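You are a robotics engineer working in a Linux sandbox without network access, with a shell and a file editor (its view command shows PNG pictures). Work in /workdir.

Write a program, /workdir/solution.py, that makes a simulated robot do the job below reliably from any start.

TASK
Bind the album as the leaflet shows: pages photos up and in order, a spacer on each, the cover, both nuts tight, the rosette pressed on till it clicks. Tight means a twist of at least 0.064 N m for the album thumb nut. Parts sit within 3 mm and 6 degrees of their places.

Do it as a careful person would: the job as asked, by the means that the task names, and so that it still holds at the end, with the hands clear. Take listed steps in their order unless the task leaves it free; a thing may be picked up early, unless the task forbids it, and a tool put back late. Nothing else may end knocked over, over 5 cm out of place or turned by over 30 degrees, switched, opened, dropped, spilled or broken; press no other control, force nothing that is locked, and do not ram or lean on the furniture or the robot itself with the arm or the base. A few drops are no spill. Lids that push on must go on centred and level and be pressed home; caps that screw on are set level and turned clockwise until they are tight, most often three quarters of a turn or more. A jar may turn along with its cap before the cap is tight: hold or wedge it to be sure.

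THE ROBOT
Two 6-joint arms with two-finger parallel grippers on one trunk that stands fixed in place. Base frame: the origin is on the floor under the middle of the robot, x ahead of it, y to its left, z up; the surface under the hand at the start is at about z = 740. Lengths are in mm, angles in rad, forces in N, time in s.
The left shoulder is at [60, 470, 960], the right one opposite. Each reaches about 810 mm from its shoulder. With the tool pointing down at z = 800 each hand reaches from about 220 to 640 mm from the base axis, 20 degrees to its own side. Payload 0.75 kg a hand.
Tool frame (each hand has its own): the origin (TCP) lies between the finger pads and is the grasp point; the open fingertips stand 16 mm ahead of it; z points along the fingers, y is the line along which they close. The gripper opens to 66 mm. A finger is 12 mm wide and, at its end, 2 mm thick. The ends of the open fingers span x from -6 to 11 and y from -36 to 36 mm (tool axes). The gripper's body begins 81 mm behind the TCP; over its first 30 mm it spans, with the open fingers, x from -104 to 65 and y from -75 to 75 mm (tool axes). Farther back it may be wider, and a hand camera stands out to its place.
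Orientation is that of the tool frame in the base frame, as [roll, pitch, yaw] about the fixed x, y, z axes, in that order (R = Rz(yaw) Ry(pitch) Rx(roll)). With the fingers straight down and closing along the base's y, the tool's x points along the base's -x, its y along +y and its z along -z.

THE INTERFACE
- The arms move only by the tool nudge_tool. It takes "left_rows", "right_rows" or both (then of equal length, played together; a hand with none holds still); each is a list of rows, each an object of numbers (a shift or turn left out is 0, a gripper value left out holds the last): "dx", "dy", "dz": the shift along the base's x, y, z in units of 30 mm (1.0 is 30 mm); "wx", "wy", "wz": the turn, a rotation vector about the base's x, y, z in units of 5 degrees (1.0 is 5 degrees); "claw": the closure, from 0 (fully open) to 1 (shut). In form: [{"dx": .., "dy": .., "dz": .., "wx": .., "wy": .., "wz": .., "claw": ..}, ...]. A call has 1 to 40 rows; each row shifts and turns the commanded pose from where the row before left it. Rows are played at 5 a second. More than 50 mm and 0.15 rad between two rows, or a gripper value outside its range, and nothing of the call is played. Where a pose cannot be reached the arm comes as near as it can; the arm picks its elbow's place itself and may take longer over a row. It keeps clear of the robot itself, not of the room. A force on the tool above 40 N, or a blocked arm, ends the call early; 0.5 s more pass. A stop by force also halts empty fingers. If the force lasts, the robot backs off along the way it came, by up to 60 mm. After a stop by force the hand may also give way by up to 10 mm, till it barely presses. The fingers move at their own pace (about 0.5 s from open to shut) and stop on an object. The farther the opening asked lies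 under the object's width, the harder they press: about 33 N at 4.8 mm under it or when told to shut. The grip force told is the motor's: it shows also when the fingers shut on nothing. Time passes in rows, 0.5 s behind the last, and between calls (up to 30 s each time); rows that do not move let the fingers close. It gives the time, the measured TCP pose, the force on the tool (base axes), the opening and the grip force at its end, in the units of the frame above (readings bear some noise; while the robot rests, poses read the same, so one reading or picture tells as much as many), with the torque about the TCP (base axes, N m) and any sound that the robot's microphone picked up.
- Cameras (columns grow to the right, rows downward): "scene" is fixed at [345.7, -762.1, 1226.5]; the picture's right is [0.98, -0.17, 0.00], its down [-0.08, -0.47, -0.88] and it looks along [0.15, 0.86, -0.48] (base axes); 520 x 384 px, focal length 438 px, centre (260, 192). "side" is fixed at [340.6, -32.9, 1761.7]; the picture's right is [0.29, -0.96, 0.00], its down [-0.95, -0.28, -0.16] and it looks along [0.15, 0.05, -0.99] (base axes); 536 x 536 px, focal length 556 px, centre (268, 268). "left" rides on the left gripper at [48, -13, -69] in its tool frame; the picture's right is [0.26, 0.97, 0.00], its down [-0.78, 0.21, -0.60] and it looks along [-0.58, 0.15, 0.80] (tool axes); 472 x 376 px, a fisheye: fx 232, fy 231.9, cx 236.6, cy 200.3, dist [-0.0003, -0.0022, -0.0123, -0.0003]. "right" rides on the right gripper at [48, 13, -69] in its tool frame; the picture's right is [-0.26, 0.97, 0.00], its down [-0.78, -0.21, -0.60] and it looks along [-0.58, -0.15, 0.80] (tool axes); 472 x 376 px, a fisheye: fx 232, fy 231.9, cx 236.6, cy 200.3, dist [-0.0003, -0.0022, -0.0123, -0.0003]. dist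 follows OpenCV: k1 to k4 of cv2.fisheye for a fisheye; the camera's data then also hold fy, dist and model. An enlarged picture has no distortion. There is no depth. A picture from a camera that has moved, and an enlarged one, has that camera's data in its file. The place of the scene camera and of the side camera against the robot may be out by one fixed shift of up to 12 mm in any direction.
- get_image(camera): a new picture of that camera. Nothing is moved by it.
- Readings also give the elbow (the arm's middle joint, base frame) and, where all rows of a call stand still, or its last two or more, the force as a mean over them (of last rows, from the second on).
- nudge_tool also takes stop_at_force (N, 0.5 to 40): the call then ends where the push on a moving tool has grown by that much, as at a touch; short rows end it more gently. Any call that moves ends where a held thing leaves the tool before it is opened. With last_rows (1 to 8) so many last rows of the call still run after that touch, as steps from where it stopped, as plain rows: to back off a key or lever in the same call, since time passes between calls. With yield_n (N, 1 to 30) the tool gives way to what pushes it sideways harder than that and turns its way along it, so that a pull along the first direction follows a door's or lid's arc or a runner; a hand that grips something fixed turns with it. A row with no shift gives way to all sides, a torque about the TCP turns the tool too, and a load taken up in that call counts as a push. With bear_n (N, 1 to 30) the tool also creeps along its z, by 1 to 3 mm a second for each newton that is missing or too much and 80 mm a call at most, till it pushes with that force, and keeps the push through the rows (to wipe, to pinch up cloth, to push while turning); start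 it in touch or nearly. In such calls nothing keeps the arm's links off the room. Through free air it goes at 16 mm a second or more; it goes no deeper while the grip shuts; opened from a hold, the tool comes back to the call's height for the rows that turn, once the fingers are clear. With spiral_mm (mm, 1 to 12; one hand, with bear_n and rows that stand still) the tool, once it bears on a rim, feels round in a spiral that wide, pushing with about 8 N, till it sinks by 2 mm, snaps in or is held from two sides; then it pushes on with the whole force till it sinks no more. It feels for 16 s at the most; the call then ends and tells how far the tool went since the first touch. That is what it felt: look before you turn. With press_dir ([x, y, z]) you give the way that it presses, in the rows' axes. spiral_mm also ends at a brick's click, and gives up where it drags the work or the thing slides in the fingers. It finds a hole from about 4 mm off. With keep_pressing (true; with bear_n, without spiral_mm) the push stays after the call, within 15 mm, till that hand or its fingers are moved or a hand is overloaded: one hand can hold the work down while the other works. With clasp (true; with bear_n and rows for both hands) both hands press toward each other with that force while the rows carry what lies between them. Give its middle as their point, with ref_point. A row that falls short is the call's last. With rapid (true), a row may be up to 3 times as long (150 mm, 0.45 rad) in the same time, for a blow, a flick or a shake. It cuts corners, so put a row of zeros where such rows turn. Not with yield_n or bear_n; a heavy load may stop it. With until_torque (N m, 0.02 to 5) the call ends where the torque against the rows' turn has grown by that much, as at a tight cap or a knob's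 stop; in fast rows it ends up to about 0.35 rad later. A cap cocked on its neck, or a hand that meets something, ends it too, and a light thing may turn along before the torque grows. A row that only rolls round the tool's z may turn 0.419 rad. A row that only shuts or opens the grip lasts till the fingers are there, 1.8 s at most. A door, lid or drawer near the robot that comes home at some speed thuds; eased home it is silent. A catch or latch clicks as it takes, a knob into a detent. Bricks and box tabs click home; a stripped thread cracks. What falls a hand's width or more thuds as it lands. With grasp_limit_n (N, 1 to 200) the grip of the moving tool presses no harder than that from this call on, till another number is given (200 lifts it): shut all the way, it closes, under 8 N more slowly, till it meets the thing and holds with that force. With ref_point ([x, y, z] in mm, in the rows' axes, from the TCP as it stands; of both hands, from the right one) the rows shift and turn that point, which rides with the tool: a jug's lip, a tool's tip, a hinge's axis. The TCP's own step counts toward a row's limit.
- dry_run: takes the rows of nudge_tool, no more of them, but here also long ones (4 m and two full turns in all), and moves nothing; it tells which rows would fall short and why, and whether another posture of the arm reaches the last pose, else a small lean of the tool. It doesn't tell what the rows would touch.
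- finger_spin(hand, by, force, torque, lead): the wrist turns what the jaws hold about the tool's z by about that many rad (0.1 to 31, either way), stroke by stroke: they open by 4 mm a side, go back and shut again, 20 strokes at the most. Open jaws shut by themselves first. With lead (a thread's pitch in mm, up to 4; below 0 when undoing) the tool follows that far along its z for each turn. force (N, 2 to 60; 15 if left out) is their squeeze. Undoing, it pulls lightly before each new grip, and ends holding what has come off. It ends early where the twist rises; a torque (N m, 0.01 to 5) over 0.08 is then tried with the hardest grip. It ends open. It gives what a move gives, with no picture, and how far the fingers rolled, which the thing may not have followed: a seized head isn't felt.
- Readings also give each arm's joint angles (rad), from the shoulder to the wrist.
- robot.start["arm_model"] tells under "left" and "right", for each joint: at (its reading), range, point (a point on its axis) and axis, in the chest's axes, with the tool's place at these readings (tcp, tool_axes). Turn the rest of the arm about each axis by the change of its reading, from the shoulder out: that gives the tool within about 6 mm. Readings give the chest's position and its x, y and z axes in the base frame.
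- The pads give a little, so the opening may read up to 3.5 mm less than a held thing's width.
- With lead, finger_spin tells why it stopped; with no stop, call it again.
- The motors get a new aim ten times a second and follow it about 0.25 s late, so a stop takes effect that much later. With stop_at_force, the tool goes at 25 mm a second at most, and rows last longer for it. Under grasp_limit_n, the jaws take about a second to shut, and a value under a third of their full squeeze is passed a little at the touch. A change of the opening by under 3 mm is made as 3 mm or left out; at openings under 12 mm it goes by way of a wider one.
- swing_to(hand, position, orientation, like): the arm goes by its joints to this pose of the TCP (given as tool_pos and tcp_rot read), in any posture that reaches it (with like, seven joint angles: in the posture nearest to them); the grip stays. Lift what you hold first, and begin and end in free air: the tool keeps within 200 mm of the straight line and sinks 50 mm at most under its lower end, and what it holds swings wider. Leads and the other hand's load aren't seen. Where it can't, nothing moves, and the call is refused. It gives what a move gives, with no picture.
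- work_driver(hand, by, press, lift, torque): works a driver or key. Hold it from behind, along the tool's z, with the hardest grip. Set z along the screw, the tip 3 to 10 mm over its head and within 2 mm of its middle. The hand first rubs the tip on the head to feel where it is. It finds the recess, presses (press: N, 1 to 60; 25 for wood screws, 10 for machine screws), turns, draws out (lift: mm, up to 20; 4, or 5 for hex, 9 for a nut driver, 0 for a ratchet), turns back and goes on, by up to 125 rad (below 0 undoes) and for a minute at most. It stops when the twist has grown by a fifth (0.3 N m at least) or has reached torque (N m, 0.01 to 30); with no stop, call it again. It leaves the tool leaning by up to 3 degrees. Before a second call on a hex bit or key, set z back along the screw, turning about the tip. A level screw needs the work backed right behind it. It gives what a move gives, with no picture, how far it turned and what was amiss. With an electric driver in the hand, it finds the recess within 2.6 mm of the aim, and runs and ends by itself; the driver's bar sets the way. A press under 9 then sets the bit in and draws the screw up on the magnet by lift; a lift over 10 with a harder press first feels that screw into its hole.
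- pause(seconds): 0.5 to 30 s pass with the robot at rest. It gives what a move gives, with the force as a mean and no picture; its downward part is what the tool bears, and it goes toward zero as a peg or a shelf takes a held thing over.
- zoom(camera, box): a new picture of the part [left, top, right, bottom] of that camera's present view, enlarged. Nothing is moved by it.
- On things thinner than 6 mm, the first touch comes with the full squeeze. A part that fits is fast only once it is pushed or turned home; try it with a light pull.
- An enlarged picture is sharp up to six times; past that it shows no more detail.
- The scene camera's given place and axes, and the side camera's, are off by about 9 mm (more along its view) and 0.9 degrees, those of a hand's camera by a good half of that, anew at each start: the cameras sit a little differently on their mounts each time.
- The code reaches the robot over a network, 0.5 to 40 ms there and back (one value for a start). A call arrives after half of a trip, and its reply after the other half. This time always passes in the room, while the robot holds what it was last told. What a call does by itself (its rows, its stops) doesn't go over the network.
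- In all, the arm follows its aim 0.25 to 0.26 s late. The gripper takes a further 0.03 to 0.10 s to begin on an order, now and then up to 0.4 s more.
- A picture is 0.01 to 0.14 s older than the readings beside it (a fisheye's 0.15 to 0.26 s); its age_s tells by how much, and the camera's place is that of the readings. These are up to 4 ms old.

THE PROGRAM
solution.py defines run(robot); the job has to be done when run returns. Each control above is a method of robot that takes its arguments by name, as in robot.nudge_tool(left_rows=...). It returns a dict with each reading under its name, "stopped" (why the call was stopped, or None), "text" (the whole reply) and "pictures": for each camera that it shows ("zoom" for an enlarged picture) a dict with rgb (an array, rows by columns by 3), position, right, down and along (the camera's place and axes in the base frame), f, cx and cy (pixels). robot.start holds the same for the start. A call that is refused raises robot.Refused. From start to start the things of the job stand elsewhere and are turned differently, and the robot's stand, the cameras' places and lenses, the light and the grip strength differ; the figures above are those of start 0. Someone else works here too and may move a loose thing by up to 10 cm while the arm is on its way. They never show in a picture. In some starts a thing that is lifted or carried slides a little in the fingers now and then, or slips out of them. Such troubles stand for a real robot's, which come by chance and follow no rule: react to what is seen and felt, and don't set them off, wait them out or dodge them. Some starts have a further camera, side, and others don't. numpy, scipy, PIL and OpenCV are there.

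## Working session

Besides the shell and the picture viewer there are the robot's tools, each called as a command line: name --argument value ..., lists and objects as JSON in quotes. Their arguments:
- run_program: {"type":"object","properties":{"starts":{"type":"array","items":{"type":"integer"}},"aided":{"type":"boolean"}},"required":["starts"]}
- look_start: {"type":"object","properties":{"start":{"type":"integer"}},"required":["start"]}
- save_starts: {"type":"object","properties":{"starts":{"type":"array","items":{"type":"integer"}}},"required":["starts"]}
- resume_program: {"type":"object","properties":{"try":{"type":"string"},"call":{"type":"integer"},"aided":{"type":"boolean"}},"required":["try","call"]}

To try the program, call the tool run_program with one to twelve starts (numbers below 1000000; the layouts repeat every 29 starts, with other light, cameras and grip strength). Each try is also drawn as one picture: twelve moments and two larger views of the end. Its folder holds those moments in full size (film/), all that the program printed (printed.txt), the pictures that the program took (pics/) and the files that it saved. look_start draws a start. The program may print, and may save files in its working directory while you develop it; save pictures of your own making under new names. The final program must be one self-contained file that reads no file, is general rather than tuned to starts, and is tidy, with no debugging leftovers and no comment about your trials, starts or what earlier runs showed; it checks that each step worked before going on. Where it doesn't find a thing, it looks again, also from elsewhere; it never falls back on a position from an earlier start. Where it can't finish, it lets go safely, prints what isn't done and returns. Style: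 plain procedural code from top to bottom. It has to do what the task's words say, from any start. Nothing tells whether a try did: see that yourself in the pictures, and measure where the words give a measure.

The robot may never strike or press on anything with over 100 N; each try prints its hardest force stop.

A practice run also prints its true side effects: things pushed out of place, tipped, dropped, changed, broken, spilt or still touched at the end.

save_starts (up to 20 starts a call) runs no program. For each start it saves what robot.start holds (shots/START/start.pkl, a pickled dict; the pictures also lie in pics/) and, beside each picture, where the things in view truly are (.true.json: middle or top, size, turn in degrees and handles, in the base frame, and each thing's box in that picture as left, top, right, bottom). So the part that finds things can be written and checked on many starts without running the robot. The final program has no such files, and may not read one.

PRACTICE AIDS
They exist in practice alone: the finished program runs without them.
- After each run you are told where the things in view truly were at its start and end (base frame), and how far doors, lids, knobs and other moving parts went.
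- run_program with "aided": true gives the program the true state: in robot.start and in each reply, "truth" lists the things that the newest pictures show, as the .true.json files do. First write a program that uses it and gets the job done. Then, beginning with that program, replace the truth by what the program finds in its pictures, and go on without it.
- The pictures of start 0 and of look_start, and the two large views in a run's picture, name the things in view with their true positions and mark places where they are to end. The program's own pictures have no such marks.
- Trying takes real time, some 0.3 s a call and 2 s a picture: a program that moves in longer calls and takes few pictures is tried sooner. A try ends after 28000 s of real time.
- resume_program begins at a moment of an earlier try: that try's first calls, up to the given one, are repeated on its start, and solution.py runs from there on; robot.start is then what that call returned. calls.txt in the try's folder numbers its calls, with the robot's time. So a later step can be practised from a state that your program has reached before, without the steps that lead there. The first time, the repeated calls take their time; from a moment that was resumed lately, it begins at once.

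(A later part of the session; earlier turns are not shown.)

```bash
cd /workdir && sed -n 1,660p solution.py
```

```text
"""Binds the album: pages and spacers onto the posts, the cover, two thumb nuts and the rosette.

All poses are 4 x 4 matrices in the frame of the project board, whose top is z = 0. The motors' readings are too far
off for this job, so each hand's camera is located by the grid on the board, and every part is measured in the
fingers before it is fitted. The hands lean, because the album is too far for them to point straight down.
"""
import functools
import itertools
from types import SimpleNamespace

import cv2
import numpy as np
from scipy import ndimage, optimize, stats
from scipy.spatial.transform import Rotation

BOARD_HALF = np.array([160.0, 380.0])
BOARD_HEIGHT = 746.0
TABLE = -6.0
ASKEW = -2.0
GRID = 25.4
BROWN = np.array([115.0, 83.0, 56.0])
UP = np.array([0.0, 0.0, 1.0])
TURNING = [0, 1, 3, 4, 5, 6]
SAG = np.array([0, 23, 10, 0, 0, 0]) / 1000
BAND = np.array([2.5, 15, 8, 3, 3, 3]) / 1000
RUN_UP = np.array([5, 20, 18, 12, 12, 12]) / 1000
STIFFNESS = np.array([43, 265, 227, 10, 70, 10])
SAFE = 64.0
PIXEL = 2.0
HANDOVER = 6.0
POST_X, POST_Y, POST_TOP = 40.0, 20.0, 38.0
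LEDGE = 30.0
STUD_Y = -8.5
PITCH = 0.8
TIGHT = 0.064
LEANS = (0, 10, 18, 25, 31, 36, 39, 42, 44, 46)
PAGE_ORDER = ("red", "cream", "green", "pink", "blue")

world = SimpleNamespace(robot=None, arms={}, things=[], fixtures=[], album=None, stack=3.0,
                        snapped=False, view=None, in_hand=None)


class Trouble(Exception):
    """Something that the program cannot put right."""


# ---------------------------------------------------------------- geometry

def rot(vector):
    return cv2.Rodrigues(np.array(vector, float))[0]


def frame(axes, place):
    pose = np.eye(4)
    pose[:3, :3], pose[:3, 3] = axes, place
    return pose


def flat(x, y, z, yaw=0.0):
    return frame(rot([0, 0, yaw]), [x, y, z])


def inv(pose):
    return frame(pose[:3, :3].T, -pose[:3, :3].T @ pose[:3, 3])


def apply(pose, points):
    return np.asarray(points, float) @ pose[:3, :3].T + pose[:3, 3]


def gap(start, end):
    """Shift and rotation vector that lead from one pose to another."""
    return np.r_[end[:3, 3] - start[:3, 3], Rotation.from_matrix(end[:3, :3] @ start[:3, :3].T).as_rotvec()]


def shifted(pose, step):
    return frame(rot(step[3:]) @ pose[:3, :3], pose[:3, 3] + step[:3])


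def raised(pose, height):
    return frame(pose[:3, :3], pose[:3, 3] + height * UP)


def turned_about(place, yaw, pose):
    return flat(*place, yaw) @ flat(*-place) @ pose


def heading(pose):
    return np.arctan2(pose[1, 0], pose[0, 0])


def wrap(angle):
    return (angle + np.pi) % (2 * np.pi) - np.pi


def leaning(place, yaw, lean):
    """Tool pose with the fingers pointing down and, by lean degrees, toward yaw; the camera is on top."""
    return frame(rot([0, 0, yaw]) @ rot([0, -np.radians(lean), 0]) @ np.diag([1.0, -1.0, -1.0]), place)


def angle_about(axis, u, v):
    return np.arctan2(np.linalg.det([axis, u, v]), u @ v - (axis @ u) * (axis @ v))


# -------------------------------------------------------------- kinematics

def forward(arm, q):
    pose = np.eye(4)
    for axis, point, turn in zip(arm.axes, arm.points, q - arm.at):
        axes = rot(axis * turn)
        pose = pose @ frame(axes, point - axes @ point)
    return pose @ arm.home


def inverse(arm, pose):
    """Joint angles for a pose as the motors read it, elbow up; the arm stretches toward what is too far."""
    axes, (shoulder, elbow, wrist) = arm.axes, arm.points[[1, 2, 4]]
    motion = pose @ inv(arm.home)
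    goal, upper, fore = apply(motion, wrist) - shoulder, shoulder - elbow, wrist - elbow
    bend = angle_about(axes[2], fore, upper)
    cosine = (upper @ upper + fore @ fore - goal @ goal) / 2 / np.linalg.norm(upper) / np.linalg.norm(fore)
    d = np.zeros(6)
    d[2] = bend - np.sign(bend) * np.arccos(np.clip(cosine, -1, 1))
    d[0] = angle_about(axes[0], wrist - shoulder, goal)
    d[1] = angle_about(axes[1], rot(axes[2] * d[2]) @ fore - upper, goal @ rot(axes[0] * d[0]))
    rest = (rot(axes[0] * d[0]) @ rot(axes[1] * d[1]) @ rot(axes[2] * d[2])).T @ motion[:3, :3]
    bend = angle_about(axes[4], axes[5], axes[3])
    d[4] = bend - np.sign(bend) * np.arccos(np.clip(axes[3] @ rest @ axes[5], -1, 1))
    d[3] = angle_about(axes[3], rot(axes[4] * d[4]) @ axes[5], rest @ axes[5])
    d[5] = angle_about(axes[5], axes[4], (rot(axes[3] * d[3]) @ rot(axes[4] * d[4])).T @ rest @ axes[4])
    return wrap(arm.at + d)


def tip_pose(arm, q=None, calib=None):
    """True pose of the point between the fingertips, in the board's frame."""
    q, calib = arm.q if q is None else q, arm.calib if calib is None else calib
    return frame(rot(calib[3:6]), calib[:3]) @ forward(arm, q + calib[6:12]) @ flat(*calib[12:])


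def joints_for(arm, tip, near=0):
    """Joint angles for a pose of the fingertips, within half a turn of those near: no joint unwinds between them."""
    calib = arm.calib
    q = inverse(arm, inv(frame(rot(calib[3:6]), calib[:3])) @ tip @ flat(*-calib[12:])) - calib[6:12]
    return near + wrap(q - near)


def read_pose(reply, name):
    return frame(Rotation.from_euler('xyz', reply[name + '_tcp_rot']).as_matrix(), reply[name + '_tool_pos'])


def note(reply):
    """Takes both arms' state from a reply; joint and tool readings are merged."""
    for name, arm in world.arms.items():
        q = np.array(reply[name + '_joint angles'])[TURNING]
        pose, weight = forward(arm, q), np.repeat([1 / 0.2, 1 / 0.0007], 3)
        slope = np.array([gap(pose, forward(arm, q + 1e-3 * e)) * weight / 1e-3 for e in np.eye(6)])
        arm.q = q + np.linalg.solve(slope @ slope.T + np.eye(6) / 0.0007 ** 2,
                                    slope @ (gap(pose, read_pose(reply, name)) * weight))
        arm.opening = reply[name + '_opening']
    world.snapped |= any(line.startswith('heard') and ('snap' in line or 'click' in line)
                         for line in reply.get('text', '').splitlines())
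    return reply


def make_arm(start, name):
    """An arm's model and state.

    q: joint readings; aim: where the motors were sent; sure: whether that aim is known; felt: lags of the joints;
    calib: base pose, joint offsets and fingertip place, with their covariance, spread; mount: the camera's pose and
    held: the load's pose, both in the fingertips' frame; taken: the load's pose when gripped; gain: white balance."""
    model = start['arm_model'][name]
    chest = frame(np.array(start['chest axes']).T, start['chest position'])
    axes = np.array(model['axis'])[TURNING] @ chest[:3, :3].T
    tool = Rotation.from_matrix(np.array(model['tool_axes']).T).as_matrix()
    return SimpleNamespace(
        name=name, side=1 if name == 'left' else -1, axes=axes / np.linalg.norm(axes, axis=1)[:, None],
        points=apply(chest, np.array(model['point'])[TURNING]), at=np.array(model['at'])[TURNING],
        limits=np.array(model['range'])[TURNING], home=chest @ frame(tool, model['tcp']),
        calib=np.r_[0, 0, -BOARD_HEIGHT, np.zeros(9), 1, 0, 14.5],
        spread=np.diag(np.r_[60, 60, 5, 0.004, 0.004, 0.1, 0.001, [0.03] * 5, 2, 1, 2] ** 2),
        felt=[(np.full(6, 9), np.full(6, way), SAG - way * BAND) for way in (1, -1)],
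        q=None, aim=None, sure=False, parked=False, opening=None, held=None, taken=None, hold=None,
        mount=None, seen_at=None, gain=np.ones(3))


# ------------------------------------------------------------------ motion

def play(arm, aims, openings, **options):
    """Sends the motors through a list of joint aims, one a row. A stop leaves their aim unknown."""
    rows, pose = [], forward(arm, arm.aim)
    for aim, opening in zip(aims, openings):
        aim = np.clip(aim, arm.limits[:, 0] + 0.01, arm.limits[:, 1] - 0.01)
        step, pose = gap(pose, forward(arm, aim)), forward(arm, aim)
        count = int(max(np.linalg.norm(step[:3]) / 48, np.linalg.norm(step[3:]) / 0.145)) + 1
        values = (np.r_[step[:3] / 30, np.degrees(step[3:]) / 5] / count).tolist()
        values += [] if opening is None else [float(1 - opening / 66)]
        rows += [dict(zip(('dx', 'dy', 'dz', 'wx', 'wy', 'wz', 'claw'), values))] * count
    for first in range(0, len(rows), 40):
        reply = note(world.robot.nudge_tool(**{arm.name + '_rows': rows[first:first + 40]}, yield_n=30, **options))
        arm.aim = aim
        if reply['stopped'] or 'out of reach' in reply['text']:
            arm.aim, arm.sure = arm.q - hang(arm, arm.q)[0], False
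            break
    return reply


def hang(arm, q):
    """How far each joint sags from its aim, and its dead band, as felt in postures like this one."""
    postures, ways, lags = np.array(arm.felt).transpose(1, 0, 2)
    weight = abs(ways) * (0.03 + np.exp(-((postures - q)[:, :3] ** 2).sum(1, keepdims=True) / 0.1))
    ahead, back = ((weight * lags * side).sum(0) / (weight * side).sum(0) for side in (ways > 0, ways < 0))
    return (ahead + back) / 2, np.maximum(back - ahead, 0) / 2


def spaced(arm, path, pace, turn=0.09):
    """Postures along a path of postures, about pace mm apart, with a gentle start and end."""
    poses = [forward(arm, q) for q in path]
    steps = [gap(a, b) for a, b in zip(poses, poses[1:])]
    length = [max(np.linalg.norm(s[:3]) / pace, np.linalg.norm(s[3:]) / turn, abs(d).max() / turn / 2, 1e-6)
              for s, d in zip(steps, np.diff(path, axis=0))]
    marks = np.r_[0, np.cumsum(length)]
    share = np.linspace(0, 1, int(marks[-1] * 1.5) + 3)[1:]
    share = share * share * (3 - 2 * share)
    return list(np.array([np.interp(share * marks[-1], marks, joint) for joint in np.transpose(path)]).T)


def aims_for(arm, postures):
    """Motor aims that make up for sag and friction along postures, and the way each joint last went."""
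    aims, way, last = [], np.zeros(6), arm.q
    for q in postures:
        moved = abs(q - last) > 0.0015
        way, last = np.where(moved, np.sign(q - last), way), np.where(moved, q, last)
        sag, band = hang(arm, q)
        aims.append(q - sag + way * band)
    return aims, way


def follow(arm, postures, free=True, opening=None, after=0, **options):
    """Goes through postures and ends with the joints at ease. In free air it learns how they hang.

    The fingers go to an opening first, or after so many postures."""
    aims, way = aims_for(arm, postures)
    start, end, still = arm.q, postures[-1], [arm.aim] * (opening is not None and not after)
    rows = still + aims + [aims[-1]] * 2 + [end - hang(arm, end)[0]]
    reply = play(arm, rows, [None] * after + [opening] * (len(rows) - after), **options)
    if free and arm.sure:
        moved = np.ptp([start] + postures, axis=0) > 0.004
        arm.felt.append((arm.q, way * moved * (aims[-1] < arm.limits[:, 1] - 0.01), arm.q - aims[-1]))
    return reply


def swing(arm, q):
    """Goes to a posture through free air; this also makes the motors' aim known."""
    pose = forward(arm, q)
    try:
        reply = note(world.robot.swing_to(
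            hand=arm.name, position=pose[:3, 3].tolist(), like=np.insert(q, 2, 0).tolist(),
            orientation=Rotation.from_matrix(pose[:3, :3]).as_euler('xyz').tolist()))
    except world.robot.Refused:
        return
    arm.aim, arm.sure = q, not reply['stopped']


def line(arm, start, goal):
    """Postures along a short straight move. The elbow's friction costs most, so the others stand in for it."""
    here, path, others = tip_pose(arm, start), [start], np.delete(np.eye(6), 2, 0)
    weight = np.repeat([10, 200], 3)
    for share in np.linspace(0, 1, 5)[1:]:
        q, target = path[-1], shifted(here, gap(here, goal) * share)
        for _ in range(2):
            pose = tip_pose(arm, q)
            slope = np.array([gap(pose, tip_pose(arm, q + 1e-3 * e)) * weight / 1e-3 for e in others])
            q = q + np.linalg.solve(slope @ slope.T + 400 * np.eye(5), slope @ (gap(pose, target) * weight)) @ others
        path.append(q)
    if np.linalg.norm(gap(tip_pose(arm, q), goal)[3:]) > 0.025:
        return [start] + [joints_for(arm, shifted(here, gap(here, goal) * step / 4), start) for step in range(1, 5)]
    return path


def glide(arm, goal, pace=5, **options):
    """A short straight move of the fingertips."""
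    return follow(arm, spaced(arm, line(arm, arm.q, goal), pace), **options)


def wriggling(arm, path, pace=0.35):
    """Postures that creep along a path while the tool sways by a millimetre, so that holes find their posts."""
    postures = np.array(spaced(arm, path, pace))
    phase = 2 * np.pi * np.arange(len(postures))[::-1]
    return list(postures + np.outer(np.sin(phase / 9), [0.0022, 0, 0, 0, 0, 0])
                + np.outer(np.sin(phase / 6), [0, 0, 0, 0, 0.007, 0]))


def wriggle(arm, goal, pace=0.35):
    follow(arm, wriggling(arm, line(arm, arm.q, goal), pace), free=False)


def come_down(arm, goal, bias=0, depth=0, sway=False):
    """Comes down on a pose with all joints on the move, which repeats best, and goes depth mm on.

    Returns the bias on the joints that would have met the pose."""
    onward = line(arm, joints_for(arm, goal, arm.q), raised(goal, -max(depth, 8)))
    start = onward[0] - np.where(onward[-1] - onward[0] < -0.002, -RUN_UP, RUN_UP)
    postures = spaced(arm, [arm.q, start + bias], 8)
    if sway:
        postures += spaced(arm, np.array([start] + onward[:2]) + bias, 4) + wriggling(arm, np.array(onward[1:]) + bias)
    else:
        postures += spaced(arm, np.array([start] + onward[:5 if depth else 1]) + bias, 4)
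    follow(arm, postures, free=False)
    return bias + onward[0] - arm.q


def crossing(arm, start, end, heights):
    """Postures that lead by the joints from one to another, with the fingertips at these heights."""
    path = np.linspace(start, end, len(heights))
    for q, height in zip(path, heights):
        for _ in range(2):
            z = tip_pose(arm, q)[2, 3]
            q[1] += 0.01 * (height - z) / (tip_pose(arm, q + [0, 0.01, 0, 0, 0, 0])[2, 3] - z)
    return list(path)


def travel(arm, goal, height=SAFE, opening=None):
    """Rises to a safe height, crosses over and comes down on a pose. A load is carried low, in case it falls."""
    if not arm.sure:
        here = tip_pose(arm)
        follow(arm, spaced(arm, line(arm, arm.q, raised(here, max(height + 30 - here[2, 3], 0))), 12))
        swing(arm, arm.q)
    here, end = tip_pose(arm), joints_for(arm, goal)
    if arm.held is None:
        heights, pace = np.linspace(max(height, here[2, 3]), max(height, goal[2, 3] + 8), 12), 36
    else:
        heights, pace = carrying_heights(arm, crossing(arm, arm.q, end, np.full(12, 40))), 26
        heights[0], heights[-1] = max(heights[0], here[2, 3]), max(heights[-1], goal[2, 3] + 8)
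    lift = line(arm, arm.q, raised(here, heights[0] - here[2, 3]))
    drop = line(arm, end, raised(goal, heights[-1] - goal[2, 3]))[::-1]
    rise = spaced(arm, lift, 12) if heights[0] > here[2, 3] + 3 else []
    follow(arm, rise + spaced(arm, crossing(arm, lift[-1], drop[0], heights), pace, 0.12) + spaced(arm, drop, 12),
< truncated lines 338-383 >
...in(angle), np.cos(angle)], -1)


def sample(image, picture, pose, points):
    """Image values at points of a thing whose pose in the camera's frame is given; NaN out of view."""
    pixels = project(picture, apply(pose, points)).astype(np.float32).reshape(len(points), -1, 2)
    values = cv2.remap(image, pixels[..., 0], pixels[..., 1], cv2.INTER_CUBIC,
                       borderMode=cv2.BORDER_CONSTANT, borderValue=[np.nan] * 4)
    return values.reshape(points.shape[:-1] + image.shape[2:])


def profiles(image, picture, pose, points, along, across, offsets, width):
    """Image values on short lines across an edge, each averaged along the edge."""
    spots = (points[:, None, None] + across[:, None, None] * offsets[:, None, None]
             + along[:, None, None] * np.linspace(-width, width, 7)[:, None])
    return sample(image, picture, pose, spots).mean(2)


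def peaks(scores, offsets):
    """Place and height of each row's highest peak; no height where it lies at the row's end."""
    scores = np.nan_to_num(scores)
    index, rows = np.clip(scores.argmax(1), 1, len(offsets) - 2), np.arange(len(scores))
    a, b, c = scores[rows, index - 1], scores[rows, index], scores[rows, index + 1]
    shift = np.clip(0.5 * (a - c) / np.minimum(a - 2 * b + c, -1e-9), -1, 1)
    return offsets[index] + shift * (offsets[1] - offsets[0]), b * (b >= a) * (b >= c)


def fit_lines(picture, pose_of, prior, spread, guess, points, along, found, noise):
    """Adjusts parameters till a model's edges pass through the points found on them.

    Returns the parameters, their covariance and each point's miss in pixels."""
    pixels = project(picture, apply(pose_of(guess), found))
    weight, steps = np.linalg.inv(spread), np.sqrt(np.diag(spread)) * 1e-3
    for _ in range(5):
        pose = pose_of(guess)
        model = project(picture, apply(pose, points))
        normal = (project(picture, apply(pose, points + 0.3 * along)) - model)[:, ::-1] * [1, -1]
        normal /= np.linalg.norm(normal, axis=1, keepdims=True) + 1e-9
        miss = ((pixels - model) * normal).sum(1)
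        slope = np.array([((project(picture, apply(pose_of(guess + step), points)) - model) * normal).sum(1)
                          for step in np.diag(steps)]) / steps[:, None]
        scale = max(noise, 1.5 * np.median(abs(miss)))
        trust = slope / (scale * (1 + (miss / scale) ** 2)) ** 2
        information = trust @ slope.T + weight
        guess = guess + np.linalg.solve(information, trust @ miss + weight @ (prior - guess))
    return guess, np.linalg.inv(information), miss


def segments(*lines):
    """Points, about so many mm apart, and directions along (start, end, spacing) lines."""
    points, along = [], []
    for start, end, spacing in lines:
        run = np.subtract(end, start, dtype=float)
        count = max(1, round(np.linalg.norm(run) / spacing))
        points += [start + run * (k + 0.5) / count for k in range(count)]
        along += [run / np.linalg.norm(run)] * count
    return np.array(points), np.array(along)


# ------------------------------------------------------------- calibration

def calibrate_mount(arm):
    """Finds where the hand's camera sits, from the open fingers' outline against the bare table."""
    picture = world.robot.zoom(camera=arm.name, box=[120, 80, 360, 272])['pictures']['zoom']
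    nominal = inv(forward(arm, arm.q) @ flat(*arm.calib[12:])) @ given_pose(picture)
    lines = []
    for side in (1, -1):
        a, b, c, d, e = (np.array([[11.0, 12.3, -27.4], [4.9, 1.45, 0], [4.9, 0.15, 0], [-4.9, 0.05, 0],
                                   [-14.2, 2.55, -27.4]]) + [0, arm.opening / 2, 0]) * [1, side, 1]
        lines += [(*pair[::side], 1.5) for pair in ((a, b), (c, d), (d, e))]
    points, along = segments(*lines)
    grey = picture['rgb'].astype(np.float32).mean(2)
    grey /= np.percentile(grey, 75)
    across = np.cross(points - nominal[:3, 3], along)
    across /= np.linalg.norm(across, axis=1, keepdims=True)
    shifts = np.mgrid[-16:17:2, -16:17:2, -16:17:2].reshape(3, -1).T
    outside, inside = (sample(np.minimum(grey, 0.6), picture, inv(nominal), points + across * d - shifts[:, None])
                       for d in (1.2, -1.2))
    shift = np.r_[shifts[np.nan_to_num(outside - inside).sum(1).argmax()], 0, 0, 0]
    spread = np.diag(np.repeat([6.0, 0.008], 3) ** 2)
    for reach in (3, 1.5, 1):
        offsets = np.linspace(-reach, reach, 31)
        values = profiles(grey, picture, inv(shifted(nominal, shift)), points, along, across, offsets, 0.4)
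        offset, height = peaks(np.gradient(values, axis=1), offsets)
        ok = height > 0.02
        if ok.sum() < 30:
            return False
        shift, _, miss = fit_lines(picture, lambda s: inv(shifted(nominal, s)), np.zeros(6), spread, shift,
                                   points[ok], along[ok], (points + across * offset[:, None])[ok], 0.5)
    arm.mount = shifted(nominal, shift)
    return (abs(miss) < 1).sum() > 0.7 * len(points)


def board_in_camera(arm, calib=None):
    return inv(tip_pose(arm, calib=calib) @ arm.mount)


def find_board(arm):
    """From high up, fits the board's outline; the board's frame is then the frame of all poses."""
    picture = world.robot.get_image(camera=arm.name)['pictures'][arm.name]
    rgb = cv2.GaussianBlur(picture['rgb'].astype(np.float32), (0, 0), 0.8) + 1
    bright = rgb.min(2)
    rgb /= np.median(rgb[(bright > np.percentile(bright, 75)) & (bright < np.percentile(bright, 92))], axis=0)
    red, green, blue = rgb.transpose(2, 0, 1)
    brown = (red > 1.12 * green) & (red < 1.7 * green) & (green > 1.1 * blue) & (green < 1.8 * blue) & (red > 0.2)
    labels, count = ndimage.label(ndimage.binary_opening(brown, iterations=2))
    if not count:
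        return False
    board = labels == np.bincount(labels[brown & (labels > 0)]).argmax()
    arm.gain = (BROWN / np.median(picture['rgb'][board], axis=0)).astype(np.float32)
    rim = ndimage.binary_dilation(board) & ~ndimage.binary_fill_holes(board)
    hull = cv2.fillConvexPoly(np.zeros(rim.shape, np.uint8), cv2.convexHull(cv2.findNonZero(board.astype(np.uint8))), 1)
    rim &= ndimage.maximum_filter(blue * (hull == 0), 7) > 0.5
    if rim.sum() < 200:
        return False
    directions = rays(picture, np.argwhere(rim)[:, ::-1])

    def on_board(calib):
        camera = inv(board_in_camera(arm, calib))
        ways = directions @ camera[:3, :3].T
        return camera[:2, 3] - ways[:, :2] * camera[2, 3] / np.minimum(ways[:, 2:], -0.1)

    start, sigma = arm.calib.copy(), np.sqrt(np.diag(arm.spread))
    corners = cv2.boxPoints(cv2.minAreaRect(on_board(start).astype(np.float32)))
    short = min(corners[1] - corners[0], corners[2] - corners[1], key=np.linalg.norm)
    base = inv(flat(*corners.mean(0), 0, np.arctan(short[1] / short[0]))) @ frame(rot(start[3:6]), start[:3])
    start[:6] = gap(np.eye(4), base)
    fit = optimize.least_squares(
        lambda d: np.r_[(abs(on_board(start + d * sigma)) - BOARD_HALF).max(1) / 3, d], np.zeros(15), loss='soft_l1')
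    arm.calib = start + fit.x * sigma
    if not locate(arm, picture).locked:
        return False
    return np.percentile(abs((abs(on_board(arm.calib)) - BOARD_HALF).max(1)), 88) < 10


def grid_lines():
    lines = [([i * GRID, (j + 0.1) * GRID, 0], [i * GRID, (j + 0.9) * GRID, 0], 10)
             for i in range(-6, 7) for j in range(-14, 14)]
    lines += [([(i + 0.1) * GRID, j * GRID, 0], [(i + 0.9) * GRID, j * GRID, 0], 10)
              for i in range(-6, 6) for j in range(-14, 15)]
    return segments(*lines)


GRID_POINTS, GRID_ALONG = grid_lines()


def finger_points(opening, depths):
    """Corners of the two fingers' cross-sections at these depths behind their tips."""
    d = np.array(depths, float)[:, None]
    corners = np.stack([[4.9, 4.9, -4.9, -4.9] + d * [0.22, 0.22, -0.34, -0.34],
                        [0, 1.5, 1.5, 0] + d * [0.05, 0.4, 0.4, 0.08] + opening / 2, -d * [1, 1, 1, 1]], -1)
    return [corners.reshape(-1, 3) * [1, side, 1] for side in (1, -1)]


def without_fingers(arm, picture, rgb):
    """The picture with NaN where the fingers hide the view."""
    hidden = np.zeros(rgb.shape[:2], np.uint8)
    for finger in finger_points(arm.opening, np.arange(0, 81, 10)):
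        pixels = project(picture, apply(inv(arm.mount), finger)).round().astype(np.int32)
        for first in range(0, len(pixels) - 4, 4):
            cv2.fillConvexPoly(hidden, cv2.convexHull(pixels[first:first + 8]), 1)
    return np.where(ndimage.binary_dilation(hidden, iterations=2)[..., None], np.nan, rgb).astype(np.float32)


def outline_shift(picture, pose, bare, white):
    """How far from its expected place the board shows, by where its bare top meets the white table."""
    corners = np.array([[1, 1, 0], [-1, 1, 0], [-1, -1, 0], [1, -1, 0], [1, 1, 0]]) * np.r_[BOARD_HALF, 0]
    points, along = segments(*[(a, b, 12) for a, b in zip(corners, corners[1:])])
    steps, out, shift = np.arange(-32, 33, 2), 4 * np.cross(along, UP), np.zeros(3)
    for axis in np.eye(3)[:2]:
        own, shifts = abs(out @ axis) > 1, np.outer(steps, axis)
        inside, outside = (sample(image.astype(np.float32), picture, pose, (points + step)[own] + shifts[:, None])
                           for image, step in ((bare, -out), (white, out)))
        scores = np.nansum(inside * outside, 1) - 0.1 * abs(steps)
        shift += shifts[scores.argmax()] * (scores.max() > 3)
    return shift


def locate(arm, picture):
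    """Corrects the arm's calibration by the grid on the board; gives the picture with its true pose."""
    rgb = picture['rgb'].astype(np.float32)
    soft = cv2.GaussianBlur(rgb, (0, 0), 0.8) + 1
    pose = board_in_camera(arm)
    ratio = np.log(soft * arm.gain / BROWN)
    level = ratio.mean(2)
    bare = (abs(ratio - level[..., None]).max(2) < 0.13) & (level > -0.8) & (level < 0.4)
    ridges = np.clip(cv2.GaussianBlur(level, (0, 0), 0.3) - cv2.GaussianBlur(level, (0, 0), 2.2), -0.1, 0.1)
    ridges = (ridges * ndimage.binary_erosion(bare, iterations=2)).astype(np.float32)
    moved = 0 if arm.seen_at is None else np.linalg.norm(arm.q - arm.seen_at)
    spread = arm.spread + np.diag(np.r_[0.2, 0.2, 0.1, 0, 0, 0.0005, [0.0005 + 0.004 * moved] * 6, 0, 0, 0] ** 2)
    calib, locked = arm.calib.copy(), False
    if tip_pose(arm)[2, 3] > 80:
        calib[:3] -= outline_shift(picture, pose, bare, ratio[..., 2] > 0.8)
    across, pose = np.cross(UP, GRID_ALONG), board_in_camera(arm, calib)
    pixels = project(picture, apply(pose, GRID_POINTS))
    sharp = np.linalg.norm(project(picture, apply(pose, GRID_POINTS + across)) - pixels, axis=1) > 0.45
    shown = sharp & (pixels > 3).all(1) & (pixels < np.array(rgb.shape[1::-1]) - 4).all(1)
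    points, along, across = GRID_POINTS[shown], GRID_ALONG[shown], across[shown]
    for reach in (12, 6, 3, 1.5) if len(points) > 30 else ():
        offsets = np.linspace(-reach, reach, int(reach * 6) + 5)
        offset, height = peaks(profiles(ridges, picture, board_in_camera(arm, calib), points, along, across,
                                        offsets, 3), offsets)
        ok, locked = height > 0.006, False
        ways, shifts = along[ok, :2] > 0.5, (across * offset[:, None])[ok]
        if ways.sum(0).min() < 12:
            break
        common = np.array([np.median(shifts[ways[:, 1], 0]), np.median(shifts[ways[:, 0], 1]), 0])
        calib[:3] -= common
        calib, after, miss = fit_lines(picture, lambda c: board_in_camera(arm, c), arm.calib, spread, calib,
                                       points[ok], along[ok], points[ok] + shifts - common, 0.4)
        good = abs(miss) < 0.4
        locked = (ways[good].sum(0) > np.maximum(0.55 * ways.sum(0), 12)).all()
    if locked:
        arm.calib, arm.spread, arm.seen_at = calib, after, arm.q
    return SimpleNamespace(picture=picture, rgb=without_fingers(arm, picture, rgb * arm.gain), white=255 * arm.gain,
                           board=board_in_camera(arm), tip=tip_pose(arm), locked=locked)


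def look(arm):
    return locate(arm, world.robot.get_image(camera=arm.name)['pictures'][arm.name])


def set_up(arm):
    """Turns the hand camera-side up and calibrates it on the fingers and on the board."""
    for x, y in ((270, 190), (230, 280), (250, 110)):
        swing(arm, joints_for(arm, leaning([x, arm.side * y, 110], 0, 30)))
        grip(arm, 66)
        if calibrate_mount(arm):
            break
    else:
        raise Trouble('the fingers of the %s hand could not be made out' % arm.name)
    base = arm.calib
    for x, y in ((420, 100), (380, 180), (470, 40)):
        arm.calib = base
        swing(arm, joints_for(arm, leaning([x, arm.side * y, 190], 0, 33)))
        note(world.robot.pause(seconds=0.5))
        if find_board(arm):
            return feel_friction(arm)
    raise Trouble('the board could not be found')


# ---------------------------------------------------------- finding things

COLOURS = {'red': (190, 46, 58), 'cream': (214, 197, 160), 'green': (102, 135, 87), 'pink': (222, 150, 152),
           'blue': (62, 86, 130), 'tan': (200, 162, 110), 'grey': (62, 56, 50)}


def circle(x, y, z, radius, count):
    angles = np.linspace(0, 2 * np.pi, count, endpoint=False)
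    out = np.stack([np.cos(angles), np.sin(angles), 0 * angles], -1)
    return [x, y, z] + radius * out, np.cross(UP, out)


def card(half, thick, zones, bumps=(), holes_y=20, turns=1, squeeze=20, depth=5.5):
    """A flat part: x runs along it, y toward its spine, z up from its underside.

    Zones are (colour, extent, extent of the photos in it); bumps are (middle, half sizes, top)."""
    x, y = half
    lines = segments(*[((-s * (x - 4), -s * y, thick), (s * (x - 4), -s * y, thick), 4) for s in (1, -1)],
                     *[((s * x, -s * (y - 2), thick), (s * x, s * (y - 2), thick), 2) for s in (1, -1)])
    holes = [circle(side * POST_X, holes_y, thick, 2.9, 10) for side in (1, -1) if holes_y is not None]
    return SimpleNamespace(half=np.array(half, float), thick=thick, blocks=[((0, 0), half, thick), *bumps], round=False,
                           zones=zones, edges=[np.concatenate(part) for part in zip(lines, *holes)], slack=1,
                           holes_y=holes_y, turns=turns, squeeze=squeeze, depths=(depth, 0),
                           offsets=(0, -12, -24, -34, 12, 24, 34))


def disc(radius, height, colour, slack, depth, *rims):
    """A round part, with rims as (radius, height)."""
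    half = np.array([radius, radius], float)
    return SimpleNamespace(half=half, thick=rims[0][1], blocks=[((0, 0), half, height)], round=True,
                           zones=[(colour, (radius, -radius, radius), None)], slack=slack,
                           edges=[np.concatenate(part) for part in zip(*(circle(0, 0, z, r, 40) for r, z in rims))],
                           holes_y=None, turns=48, squeeze=15, depths=(depth,),
                           offsets=(0, -0.33 * radius, -0.6 * radius))


def page(colour):
```

```bash
cd /workdir && for f in a_core b_see c_plan d_work; do cp $f.py ${f}_v46.py; done; cp solution.py final_v46.py; md5sum solution.py
```

```text
90e146edffc8fbc4fcffe943072e796f  solution.py
```

run_program --starts '[248,222,223,224,225,226]'

```text
start 248: the program ran to its end; ended at 2161 s after 906 calls; force stops 0; side effects: none; picture: runs/054_start248/film.png
truly, at the start (base frame, mm): red album page middle [685.0, 245.0, 755.0], turned -90.0 degrees; spacer strip middle [530.0, -150.0, 754.0], turned -90.0 degrees; cream album page middle [530.0, 155.0, 755.0], turned -90.0 degrees; spacer strip middle [530.0, -198.0, 754.0], turned -90.0 degrees; green album page middle [530.0, 335.0, 755.0], turned -90.0 degrees; spacer strip middle [530.0, -246.0, 754.0], turned -90.0 degrees; pink album page middle [685.0, 155.0, 755.0], turned -90.0 degrees; spacer strip middle [530.0, -294.0, 754.0], turned -90.0 degrees; blue album page middle [530.0, 245.0, 755.0], turned -90.0 degrees; spacer strip middle [530.0, -342.0, 754.0], turned -90.0 degrees; album front cover middle [685.0, -155.0, 757.0], turned -90.0 degrees; album thumb nut middle [503.0, -85.0, 752.0], turned 78.0 degrees; album thumb nut middle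 [463.0, -76.0, 752.0], turned -26.0 degrees; red rosette middle [669.0, -337.0, 752.0], turned -17.0 degrees; album back cover middle [555.0, 0.0, 765.0], turned -90.0 degrees; brown project board middle [610.0, 0.0, 746.0], turned -90.0 degrees
truly, at the end (base frame, mm): red album page middle [557.0, -1.0, 751.0], turned -90.0 degrees; spacer strip middle [557.0, 19.0, 752.0], turned -90.0 degrees; cream album page middle [557.0, -1.0, 756.0], turned -90.0 degrees; spacer strip middle [557.0, 19.0, 757.0], turned -90.0 degrees; green album page middle [557.0, -1.0, 761.0], turned -90.0 degrees; spacer strip middle [557.0, 19.0, 762.0], turned -90.0 degrees; pink album page middle [557.0, -1.0, 766.0], turned -90.0 degrees; spacer strip middle [557.0, 19.0, 767.0], turned -90.0 degrees; blue album page middle [557.0, -1.0, 771.0], turned -90.0 degrees; spacer strip middle [557.0, 19.0, 772.0], turned -90.0 degrees; album front cover middle [557.0, -1.0, 778.0], turned -90.0 degrees; album thumb nut middle [518.0, 19.0, 783.0], turned 115.0 degrees; album thumb nut middle [598.0, 19.0, 783.0], turned 2.0 degrees; red rosette middle [557.0, -10.0, 783.0], turned 14.0 degrees; album back cover middle [558.0, -1.0, 765.0], turned -90.0 degrees; brown project board middle [612.0, -2.0, 746.0], turned -90.0 degrees
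The album is bound.

start 222: the program ran to its end; ended at 1842 s after 712 calls; force stops 0; side effects: none; picture: runs/054_start222/film.png
truly, at the start (base frame, mm): red album page middle [635.0, 245.0, 755.0], turned -90.0 degrees; spacer strip middle [480.0, -150.0, 754.0], turned -90.0 degrees; cream album page middle [480.0, 155.0, 755.0], turned -90.0 degrees; spacer strip middle [480.0, -198.0, 754.0], turned -90.0 degrees; green album page middle [480.0, 335.0, 755.0], turned -90.0 degrees; spacer strip middle [480.0, -246.0, 754.0], turned -90.0 degrees; pink album page middle [635.0, 155.0, 755.0], turned -90.0 degrees; spacer strip middle [480.0, -294.0, 754.0], turned -90.0 degrees; blue album page middle [480.0, 245.0, 755.0], turned -90.0 degrees; spacer strip middle [480.0, -342.0, 754.0], turned -90.0 degrees; album front cover middle [635.0, -155.0, 757.0], turned -90.0 degrees; album thumb nut middle [568.0, -378.0, 752.0], turned -102.0 degrees; album thumb nut middle [548.0, -432.0, 746.0], turned 138.0 degrees; red rosette middle [678.0, -235.0, 752.0], turned 16.0 degrees; album back cover middle [505.0, 0.0, 765.0], turned -90.0 degrees; brown project board middle [560.0, 0.0, 746.0], turned -90.0 degrees
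truly, at the end (base frame, mm): red album page middle [503.0, -2.0, 751.0], turned -90.0 degrees; spacer strip middle [503.0, 18.0, 752.0], turned -90.0 degrees; cream album page middle [503.0, -2.0, 756.0], turned -90.0 degrees; spacer strip middle [503.0, 18.0, 757.0], turned -90.0 degrees; green album page middle [503.0, -2.0, 761.0], turned -90.0 degrees; spacer strip middle [503.0, 18.0, 762.0], turned -90.0 degrees; pink album page middle [503.0, -2.0, 766.0], turned -90.0 degrees; spacer strip middle [503.0, 18.0, 767.0], turned -90.0 degrees; blue album page middle [503.0, -2.0, 771.0], turned -90.0 degrees; spacer strip middle [503.0, 18.0, 772.0], turned -90.0 degrees; album front cover middle [503.0, -2.0, 778.0], turned -90.0 degrees; album thumb nut middle [464.0, 18.0, 783.0], turned -41.0 degrees; album thumb nut middle [544.0, 18.0, 783.0], turned -151.0 degrees; red rosette middle [503.0, -11.0, 783.0], turned 15.0 degrees; album back cover middle [504.0, -2.0, 765.0], turned -90.0 degrees; brown project board middle [559.0, -2.0, 746.0], turned -90.0 degrees
The album is bound.

start 223: the program ran to its end; ended at 1883 s after 716 calls; force stops 0; side effects: none; picture: runs/054_start223/film.png
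truly, at the start (base frame, mm): red album page middle [635.0, 245.0, 755.0], turned -90.0 degrees; spacer strip middle [480.0, -150.0, 754.0], turned -90.0 degrees; cream album page middle [480.0, 155.0, 755.0], turned -90.0 degrees; spacer strip middle [480.0, -198.0, 754.0], turned -90.0 degrees; green album page middle [480.0, 335.0, 755.0], turned -90.0 degrees; spacer strip middle [480.0, -246.0, 754.0], turned -90.0 degrees; pink album page middle [635.0, 155.0, 755.0], turned -90.0 degrees; spacer strip middle [480.0, -294.0, 754.0], turned -90.0 degrees; blue album page middle [480.0, 245.0, 755.0], turned -90.0 degrees; spacer strip middle [480.0, -342.0, 754.0], turned -90.0 degrees; album front cover middle [635.0, -155.0, 757.0], turned -90.0 degrees; album thumb nut middle [402.0, -55.0, 752.0], turned 36.0 degrees; album thumb nut middle [444.0, -396.0, 746.0], turned 121.0 degrees; red rosette middle [630.0, -335.0, 752.0], turned 93.0 degrees; album back cover middle [505.0, 0.0, 765.0], turned -90.0 degrees; brown project board middle [560.0, 0.0, 746.0], turned -90.0 degrees
truly, at the end (base frame, mm): red album page middle [506.0, -2.0, 751.0], turned -90.0 degrees; spacer strip middle [506.0, 18.0, 752.0], turned -90.0 degrees; cream album page middle [506.0, -2.0, 756.0], turned -90.0 degrees; spacer strip middle [506.0, 18.0, 757.0], turned -90.0 degrees; green album page middle [506.0, -2.0, 761.0], turned -90.0 degrees; spacer strip middle [506.0, 18.0, 762.0], turned -90.0 degrees; pink album page middle [506.0, -2.0, 766.0], turned -90.0 degrees; spacer strip middle [506.0, 18.0, 767.0], turned -90.0 degrees; blue album page middle [506.0, -2.0, 771.0], turned -90.0 degrees; spacer strip middle [506.0, 18.0, 772.0], turned -90.0 degrees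; album front cover middle [506.0, -1.0, 778.0], turned -90.0 degrees; album thumb nut middle [547.0, 18.0, 783.0], turned 48.0 degrees; album thumb nut middle [467.0, 19.0, 783.0], turned -118.0 degrees; red rosette middle [506.0, -10.0, 783.0], turned 92.0 degrees; album back cover middle [507.0, -2.0, 765.0], turned -90.0 degrees; brown project board middle [562.0, -2.0, 746.0], turned -90.0 degrees
The album is bound.

start 224: the program ran to its end; ended at 2023 s after 769 calls; force stops 0; side effects: none; picture: runs/054_start224/film.png
truly, at the start (base frame, mm): red album page middle [635.0, 295.0, 755.0], turned -90.0 degrees; spacer strip middle [480.0, -100.0, 754.0], turned -90.0 degrees; cream album page middle [480.0, 205.0, 755.0], turned -90.0 degrees; spacer strip middle [480.0, -148.0, 754.0], turned -90.0 degrees; green album page middle [480.0, 385.0, 755.0], turned -90.0 degrees; spacer strip middle [480.0, -196.0, 754.0], turned -90.0 degrees; pink album page middle [635.0, 205.0, 755.0], turned -90.0 degrees; spacer strip middle [480.0, -244.0, 754.0], turned -90.0 degrees; blue album page middle [480.0, 295.0, 755.0], turned -90.0 degrees; spacer strip middle [480.0, -292.0, 754.0], turned -90.0 degrees; album front cover middle [635.0, -105.0, 757.0], turned -90.0 degrees; album thumb nut middle [505.0, -381.0, 746.0], turned -162.0 degrees; album thumb nut middle [439.0, -373.0, 746.0], turned -26.0 degrees; red rosette middle [651.0, -302.0, 752.0], turned -38.0 degrees; album back cover middle [505.0, 50.0, 765.0], turned -90.0 degrees; brown project board middle [560.0, 50.0, 746.0], turned -90.0 degrees
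truly, at the end (base frame, mm): red album page middle [510.0, 45.0, 751.0], turned -90.0 degrees; spacer strip middle [510.0, 65.0, 752.0], turned -90.0 degrees; cream album page middle [510.0, 45.0, 756.0], turned -90.0 degrees; spacer strip middle [510.0, 65.0, 757.0], turned -90.0 degrees; green album page middle [510.0, 45.0, 761.0], turned -90.0 degrees; spacer strip middle [511.0, 65.0, 762.0], turned -90.0 degrees; pink album page middle [511.0, 45.0, 766.0], turned -90.0 degrees; spacer strip middle [511.0, 65.0, 767.0], turned -90.0 degrees; blue album page middle [511.0, 45.0, 771.0], turned -90.0 degrees; spacer strip middle [511.0, 65.0, 772.0], turned -90.0 degrees; album front cover middle [510.0, 45.0, 778.0], turned -90.0 degrees; album thumb nut middle [471.0, 64.0, 783.0], turned -110.0 degrees; album thumb nut middle [551.0, 64.0, 783.0], turned 30.0 degrees; red rosette middle [510.0, 36.0, 783.0], turned -9.0 degrees; album back cover middle [511.0, 44.0, 765.0], turned -90.0 degrees; grey basket middle [560.0, -550.0, 780.0], turned -180.0 degrees
The album is bound.

start 225: the program ran to its end; ended at 2033 s after 799 calls; force stops 0; side effects: none; picture: runs/054_start225/film.png
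truly, at the start (base frame, mm): red album page middle [635.0, 295.0, 755.0], turned -90.0 degrees; spacer strip middle [480.0, -100.0, 754.0], turned -90.0 degrees; cream album page middle [480.0, 205.0, 755.0], turned -90.0 degrees; spacer strip middle [480.0, -148.0, 754.0], turned -90.0 degrees; green album page middle [480.0, 385.0, 755.0], turned -90.0 degrees; spacer strip middle [480.0, -196.0, 754.0], turned -90.0 degrees; pink album page middle [635.0, 205.0, 755.0], turned -90.0 degrees; spacer strip middle [480.0, -244.0, 754.0], turned -90.0 degrees; blue album page middle [480.0, 295.0, 755.0], turned -90.0 degrees; spacer strip middle [480.0, -292.0, 754.0], turned -90.0 degrees; album front cover middle [635.0, -105.0, 757.0], turned -90.0 degrees; album thumb nut middle [415.0, 17.0, 752.0], turned 75.0 degrees; album thumb nut middle [362.0, -353.0, 746.0], turned -147.0 degrees; red rosette middle [688.0, -206.0, 752.0], turned 104.0 degrees; album back cover middle [505.0, 50.0, 765.0], turned -90.0 degrees; brown project board middle [560.0, 50.0, 746.0], turned -90.0 degrees
truly, at the end (base frame, mm): red album page middle [509.0, 46.0, 751.0], turned -90.0 degrees; spacer strip middle [509.0, 66.0, 752.0], turned -90.0 degrees; cream album page middle [508.0, 46.0, 756.0], turned -90.0 degrees; spacer strip middle [509.0, 66.0, 757.0], turned -90.0 degrees; green album page middle [509.0, 46.0, 761.0], turned -90.0 degrees; spacer strip middle [509.0, 66.0, 762.0], turned -90.0 degrees; pink album page middle [509.0, 46.0, 766.0], turned -90.0 degrees; spacer strip middle [510.0, 66.0, 767.0], turned -90.0 degrees; blue album page middle [509.0, 45.0, 771.0], turned -90.0 degrees; spacer strip middle [509.0, 65.0, 772.0], turned -90.0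 degrees; album front cover middle [509.0, 46.0, 778.0], turned -90.0 degrees; album thumb nut middle [469.0, 66.0, 783.0], turned 94.0 degrees; album thumb nut middle [549.0, 65.0, 783.0], turned -103.0 degrees; red rosette middle [509.0, 37.0, 783.0], turned 110.0 degrees; album back cover middle [509.0, 45.0, 765.0], turned -90.0 degrees; brown project board middle [564.0, 45.0, 746.0], turned -90.0 degrees
The album is bound.

start 226: the program ran to its end; ended at 1909 s after 744 calls; force stops 0; side effects: none; picture: runs/054_start226/film.png
truly, at the start (base frame, mm): red album page middle [635.0, 245.0, 755.0], turned -90.0 degrees; spacer strip middle [480.0, -150.0, 754.0], turned -90.0 degrees; cream album page middle [480.0, 155.0, 755.0], turned -90.0 degrees; spacer strip middle [480.0, -198.0, 754.0], turned -90.0 degrees; green album page middle [480.0, 335.0, 755.0], turned -90.0 degrees; spacer strip middle [480.0, -246.0, 754.0], turned -90.0 degrees; pink album page middle [635.0, 155.0, 755.0], turned -90.0 degrees; spacer strip middle [480.0, -294.0, 754.0], turned -90.0 degrees; blue album page middle [480.0, 245.0, 755.0], turned -90.0 degrees; spacer strip middle [480.0, -342.0, 754.0], turned -90.0 degrees; album front cover middle [635.0, -155.0, 757.0], turned -90.0 degrees; album thumb nut middle [548.0, -391.0, 746.0], turned 138.0 degrees; album thumb nut middle [574.0, -347.0, 752.0], turned -153.0 degrees; red rosette middle [639.0, -384.0, 751.0], turned 79.0 degrees; album back cover middle [505.0, 0.0, 765.0], turned -90.0 degrees; brown project board middle [560.0, 0.0, 746.0], turned -90.0 degrees
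truly, at the end (base frame, mm): red album page middle [508.0, 3.0, 751.0], turned -90.0 degrees; spacer strip middle [508.0, 23.0, 752.0], turned -90.0 degrees; cream album page middle [508.0, 3.0, 756.0], turned -90.0 degrees; spacer strip middle [508.0, 23.0, 757.0], turned -90.0 degrees; green album page middle [508.0, 3.0, 761.0], turned -90.0 degrees; spacer strip middle [508.0, 23.0, 762.0], turned -90.0 degrees; pink album page middle [508.0, 3.0, 766.0], turned -90.0 degrees; spacer strip middle [508.0, 23.0, 767.0], turned -90.0 degrees; blue album page middle [508.0, 3.0, 771.0], turned -90.0 degrees; spacer strip middle [508.0, 23.0, 772.0], turned -90.0 degrees; album front cover middle [508.0, 3.0, 778.0], turned -91.0 degrees; album thumb nut middle [548.0, 22.0, 783.0], turned -91.0 degrees; album thumb nut middle [468.0, 22.0, 783.0], turned -93.0 degrees; red rosette middle [508.0, -6.0, 783.0], turned 90.0 degrees; album back cover middle [508.0, 2.0, 765.0], turned -91.0 degrees; brown project board middle [563.0, 2.0, 746.0], turned -90.0 degrees
The album is bound.
```

```bash
cd /workdir && cat t108.py && python3 t108.py 054 2>&1 | tail -30; cat mont.py; ls runs/054_start224 runs/054_start224/film
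```

```text
import sys,glob,json,numpy as np
for run in sys.argv[1:]:
    out=[]
    for f in sorted(glob.glob(f'runs/{run}/pics/*.json')):
        if f.split('/')[-1].startswith('000') or 'zoom' in f: continue
        d=json.load(open(f)); out.append((f.split('/')[-1][:-5],round(d['position'][2]-746)))
    print(run,len(out),' '.join(f'{n[:3]}{n[4]}:{z}' for n,z in out if z>172))
054 0 
import pickle,sys,numpy as np
from PIL import Image,ImageDraw
def mont(ims,cols,name,labels=None):
    w=max(i.shape[1] for i in ims);h=max(i.shape[0] for i in ims)
    rows=(len(ims)+cols-1)//cols
    M=Image.new('RGB',(w*cols,h*rows))
    for k,i in enumerate(ims):
        M.paste(Image.fromarray(np.ascontiguousarray(i).astype(np.uint8)),((k%cols)*w,(k//cols)*h))
        if labels: ImageDraw.Draw(M).text(((k%cols)*w+3,(k//cols)*h+3),str(labels[k]),fill=(255,255,0))
    M.save(name)
if __name__=='__main__':
    D=[pickle.load(open(f'shots/{s}/start.pkl','rb')) for s in range(31)]
    for a in (0,12):
        mont([d['pictures']['scene']['rgb'] for d in D[a:a+12]],3,f'v/scene{a}.png',list(range(a,a+12)))
runs/054_start224:
calls.txt
film
film.png
pics
printed.txt
solution.py

runs/054_start224/film:
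00_0s.png
01_57s.png
02_114s.png
03_169s.png
04_278s.png
05_461s.png
06_731s.png
07_961s.png
08_1186s.png
09_1395s.png
10_1718s.png
11_2023s.png
```

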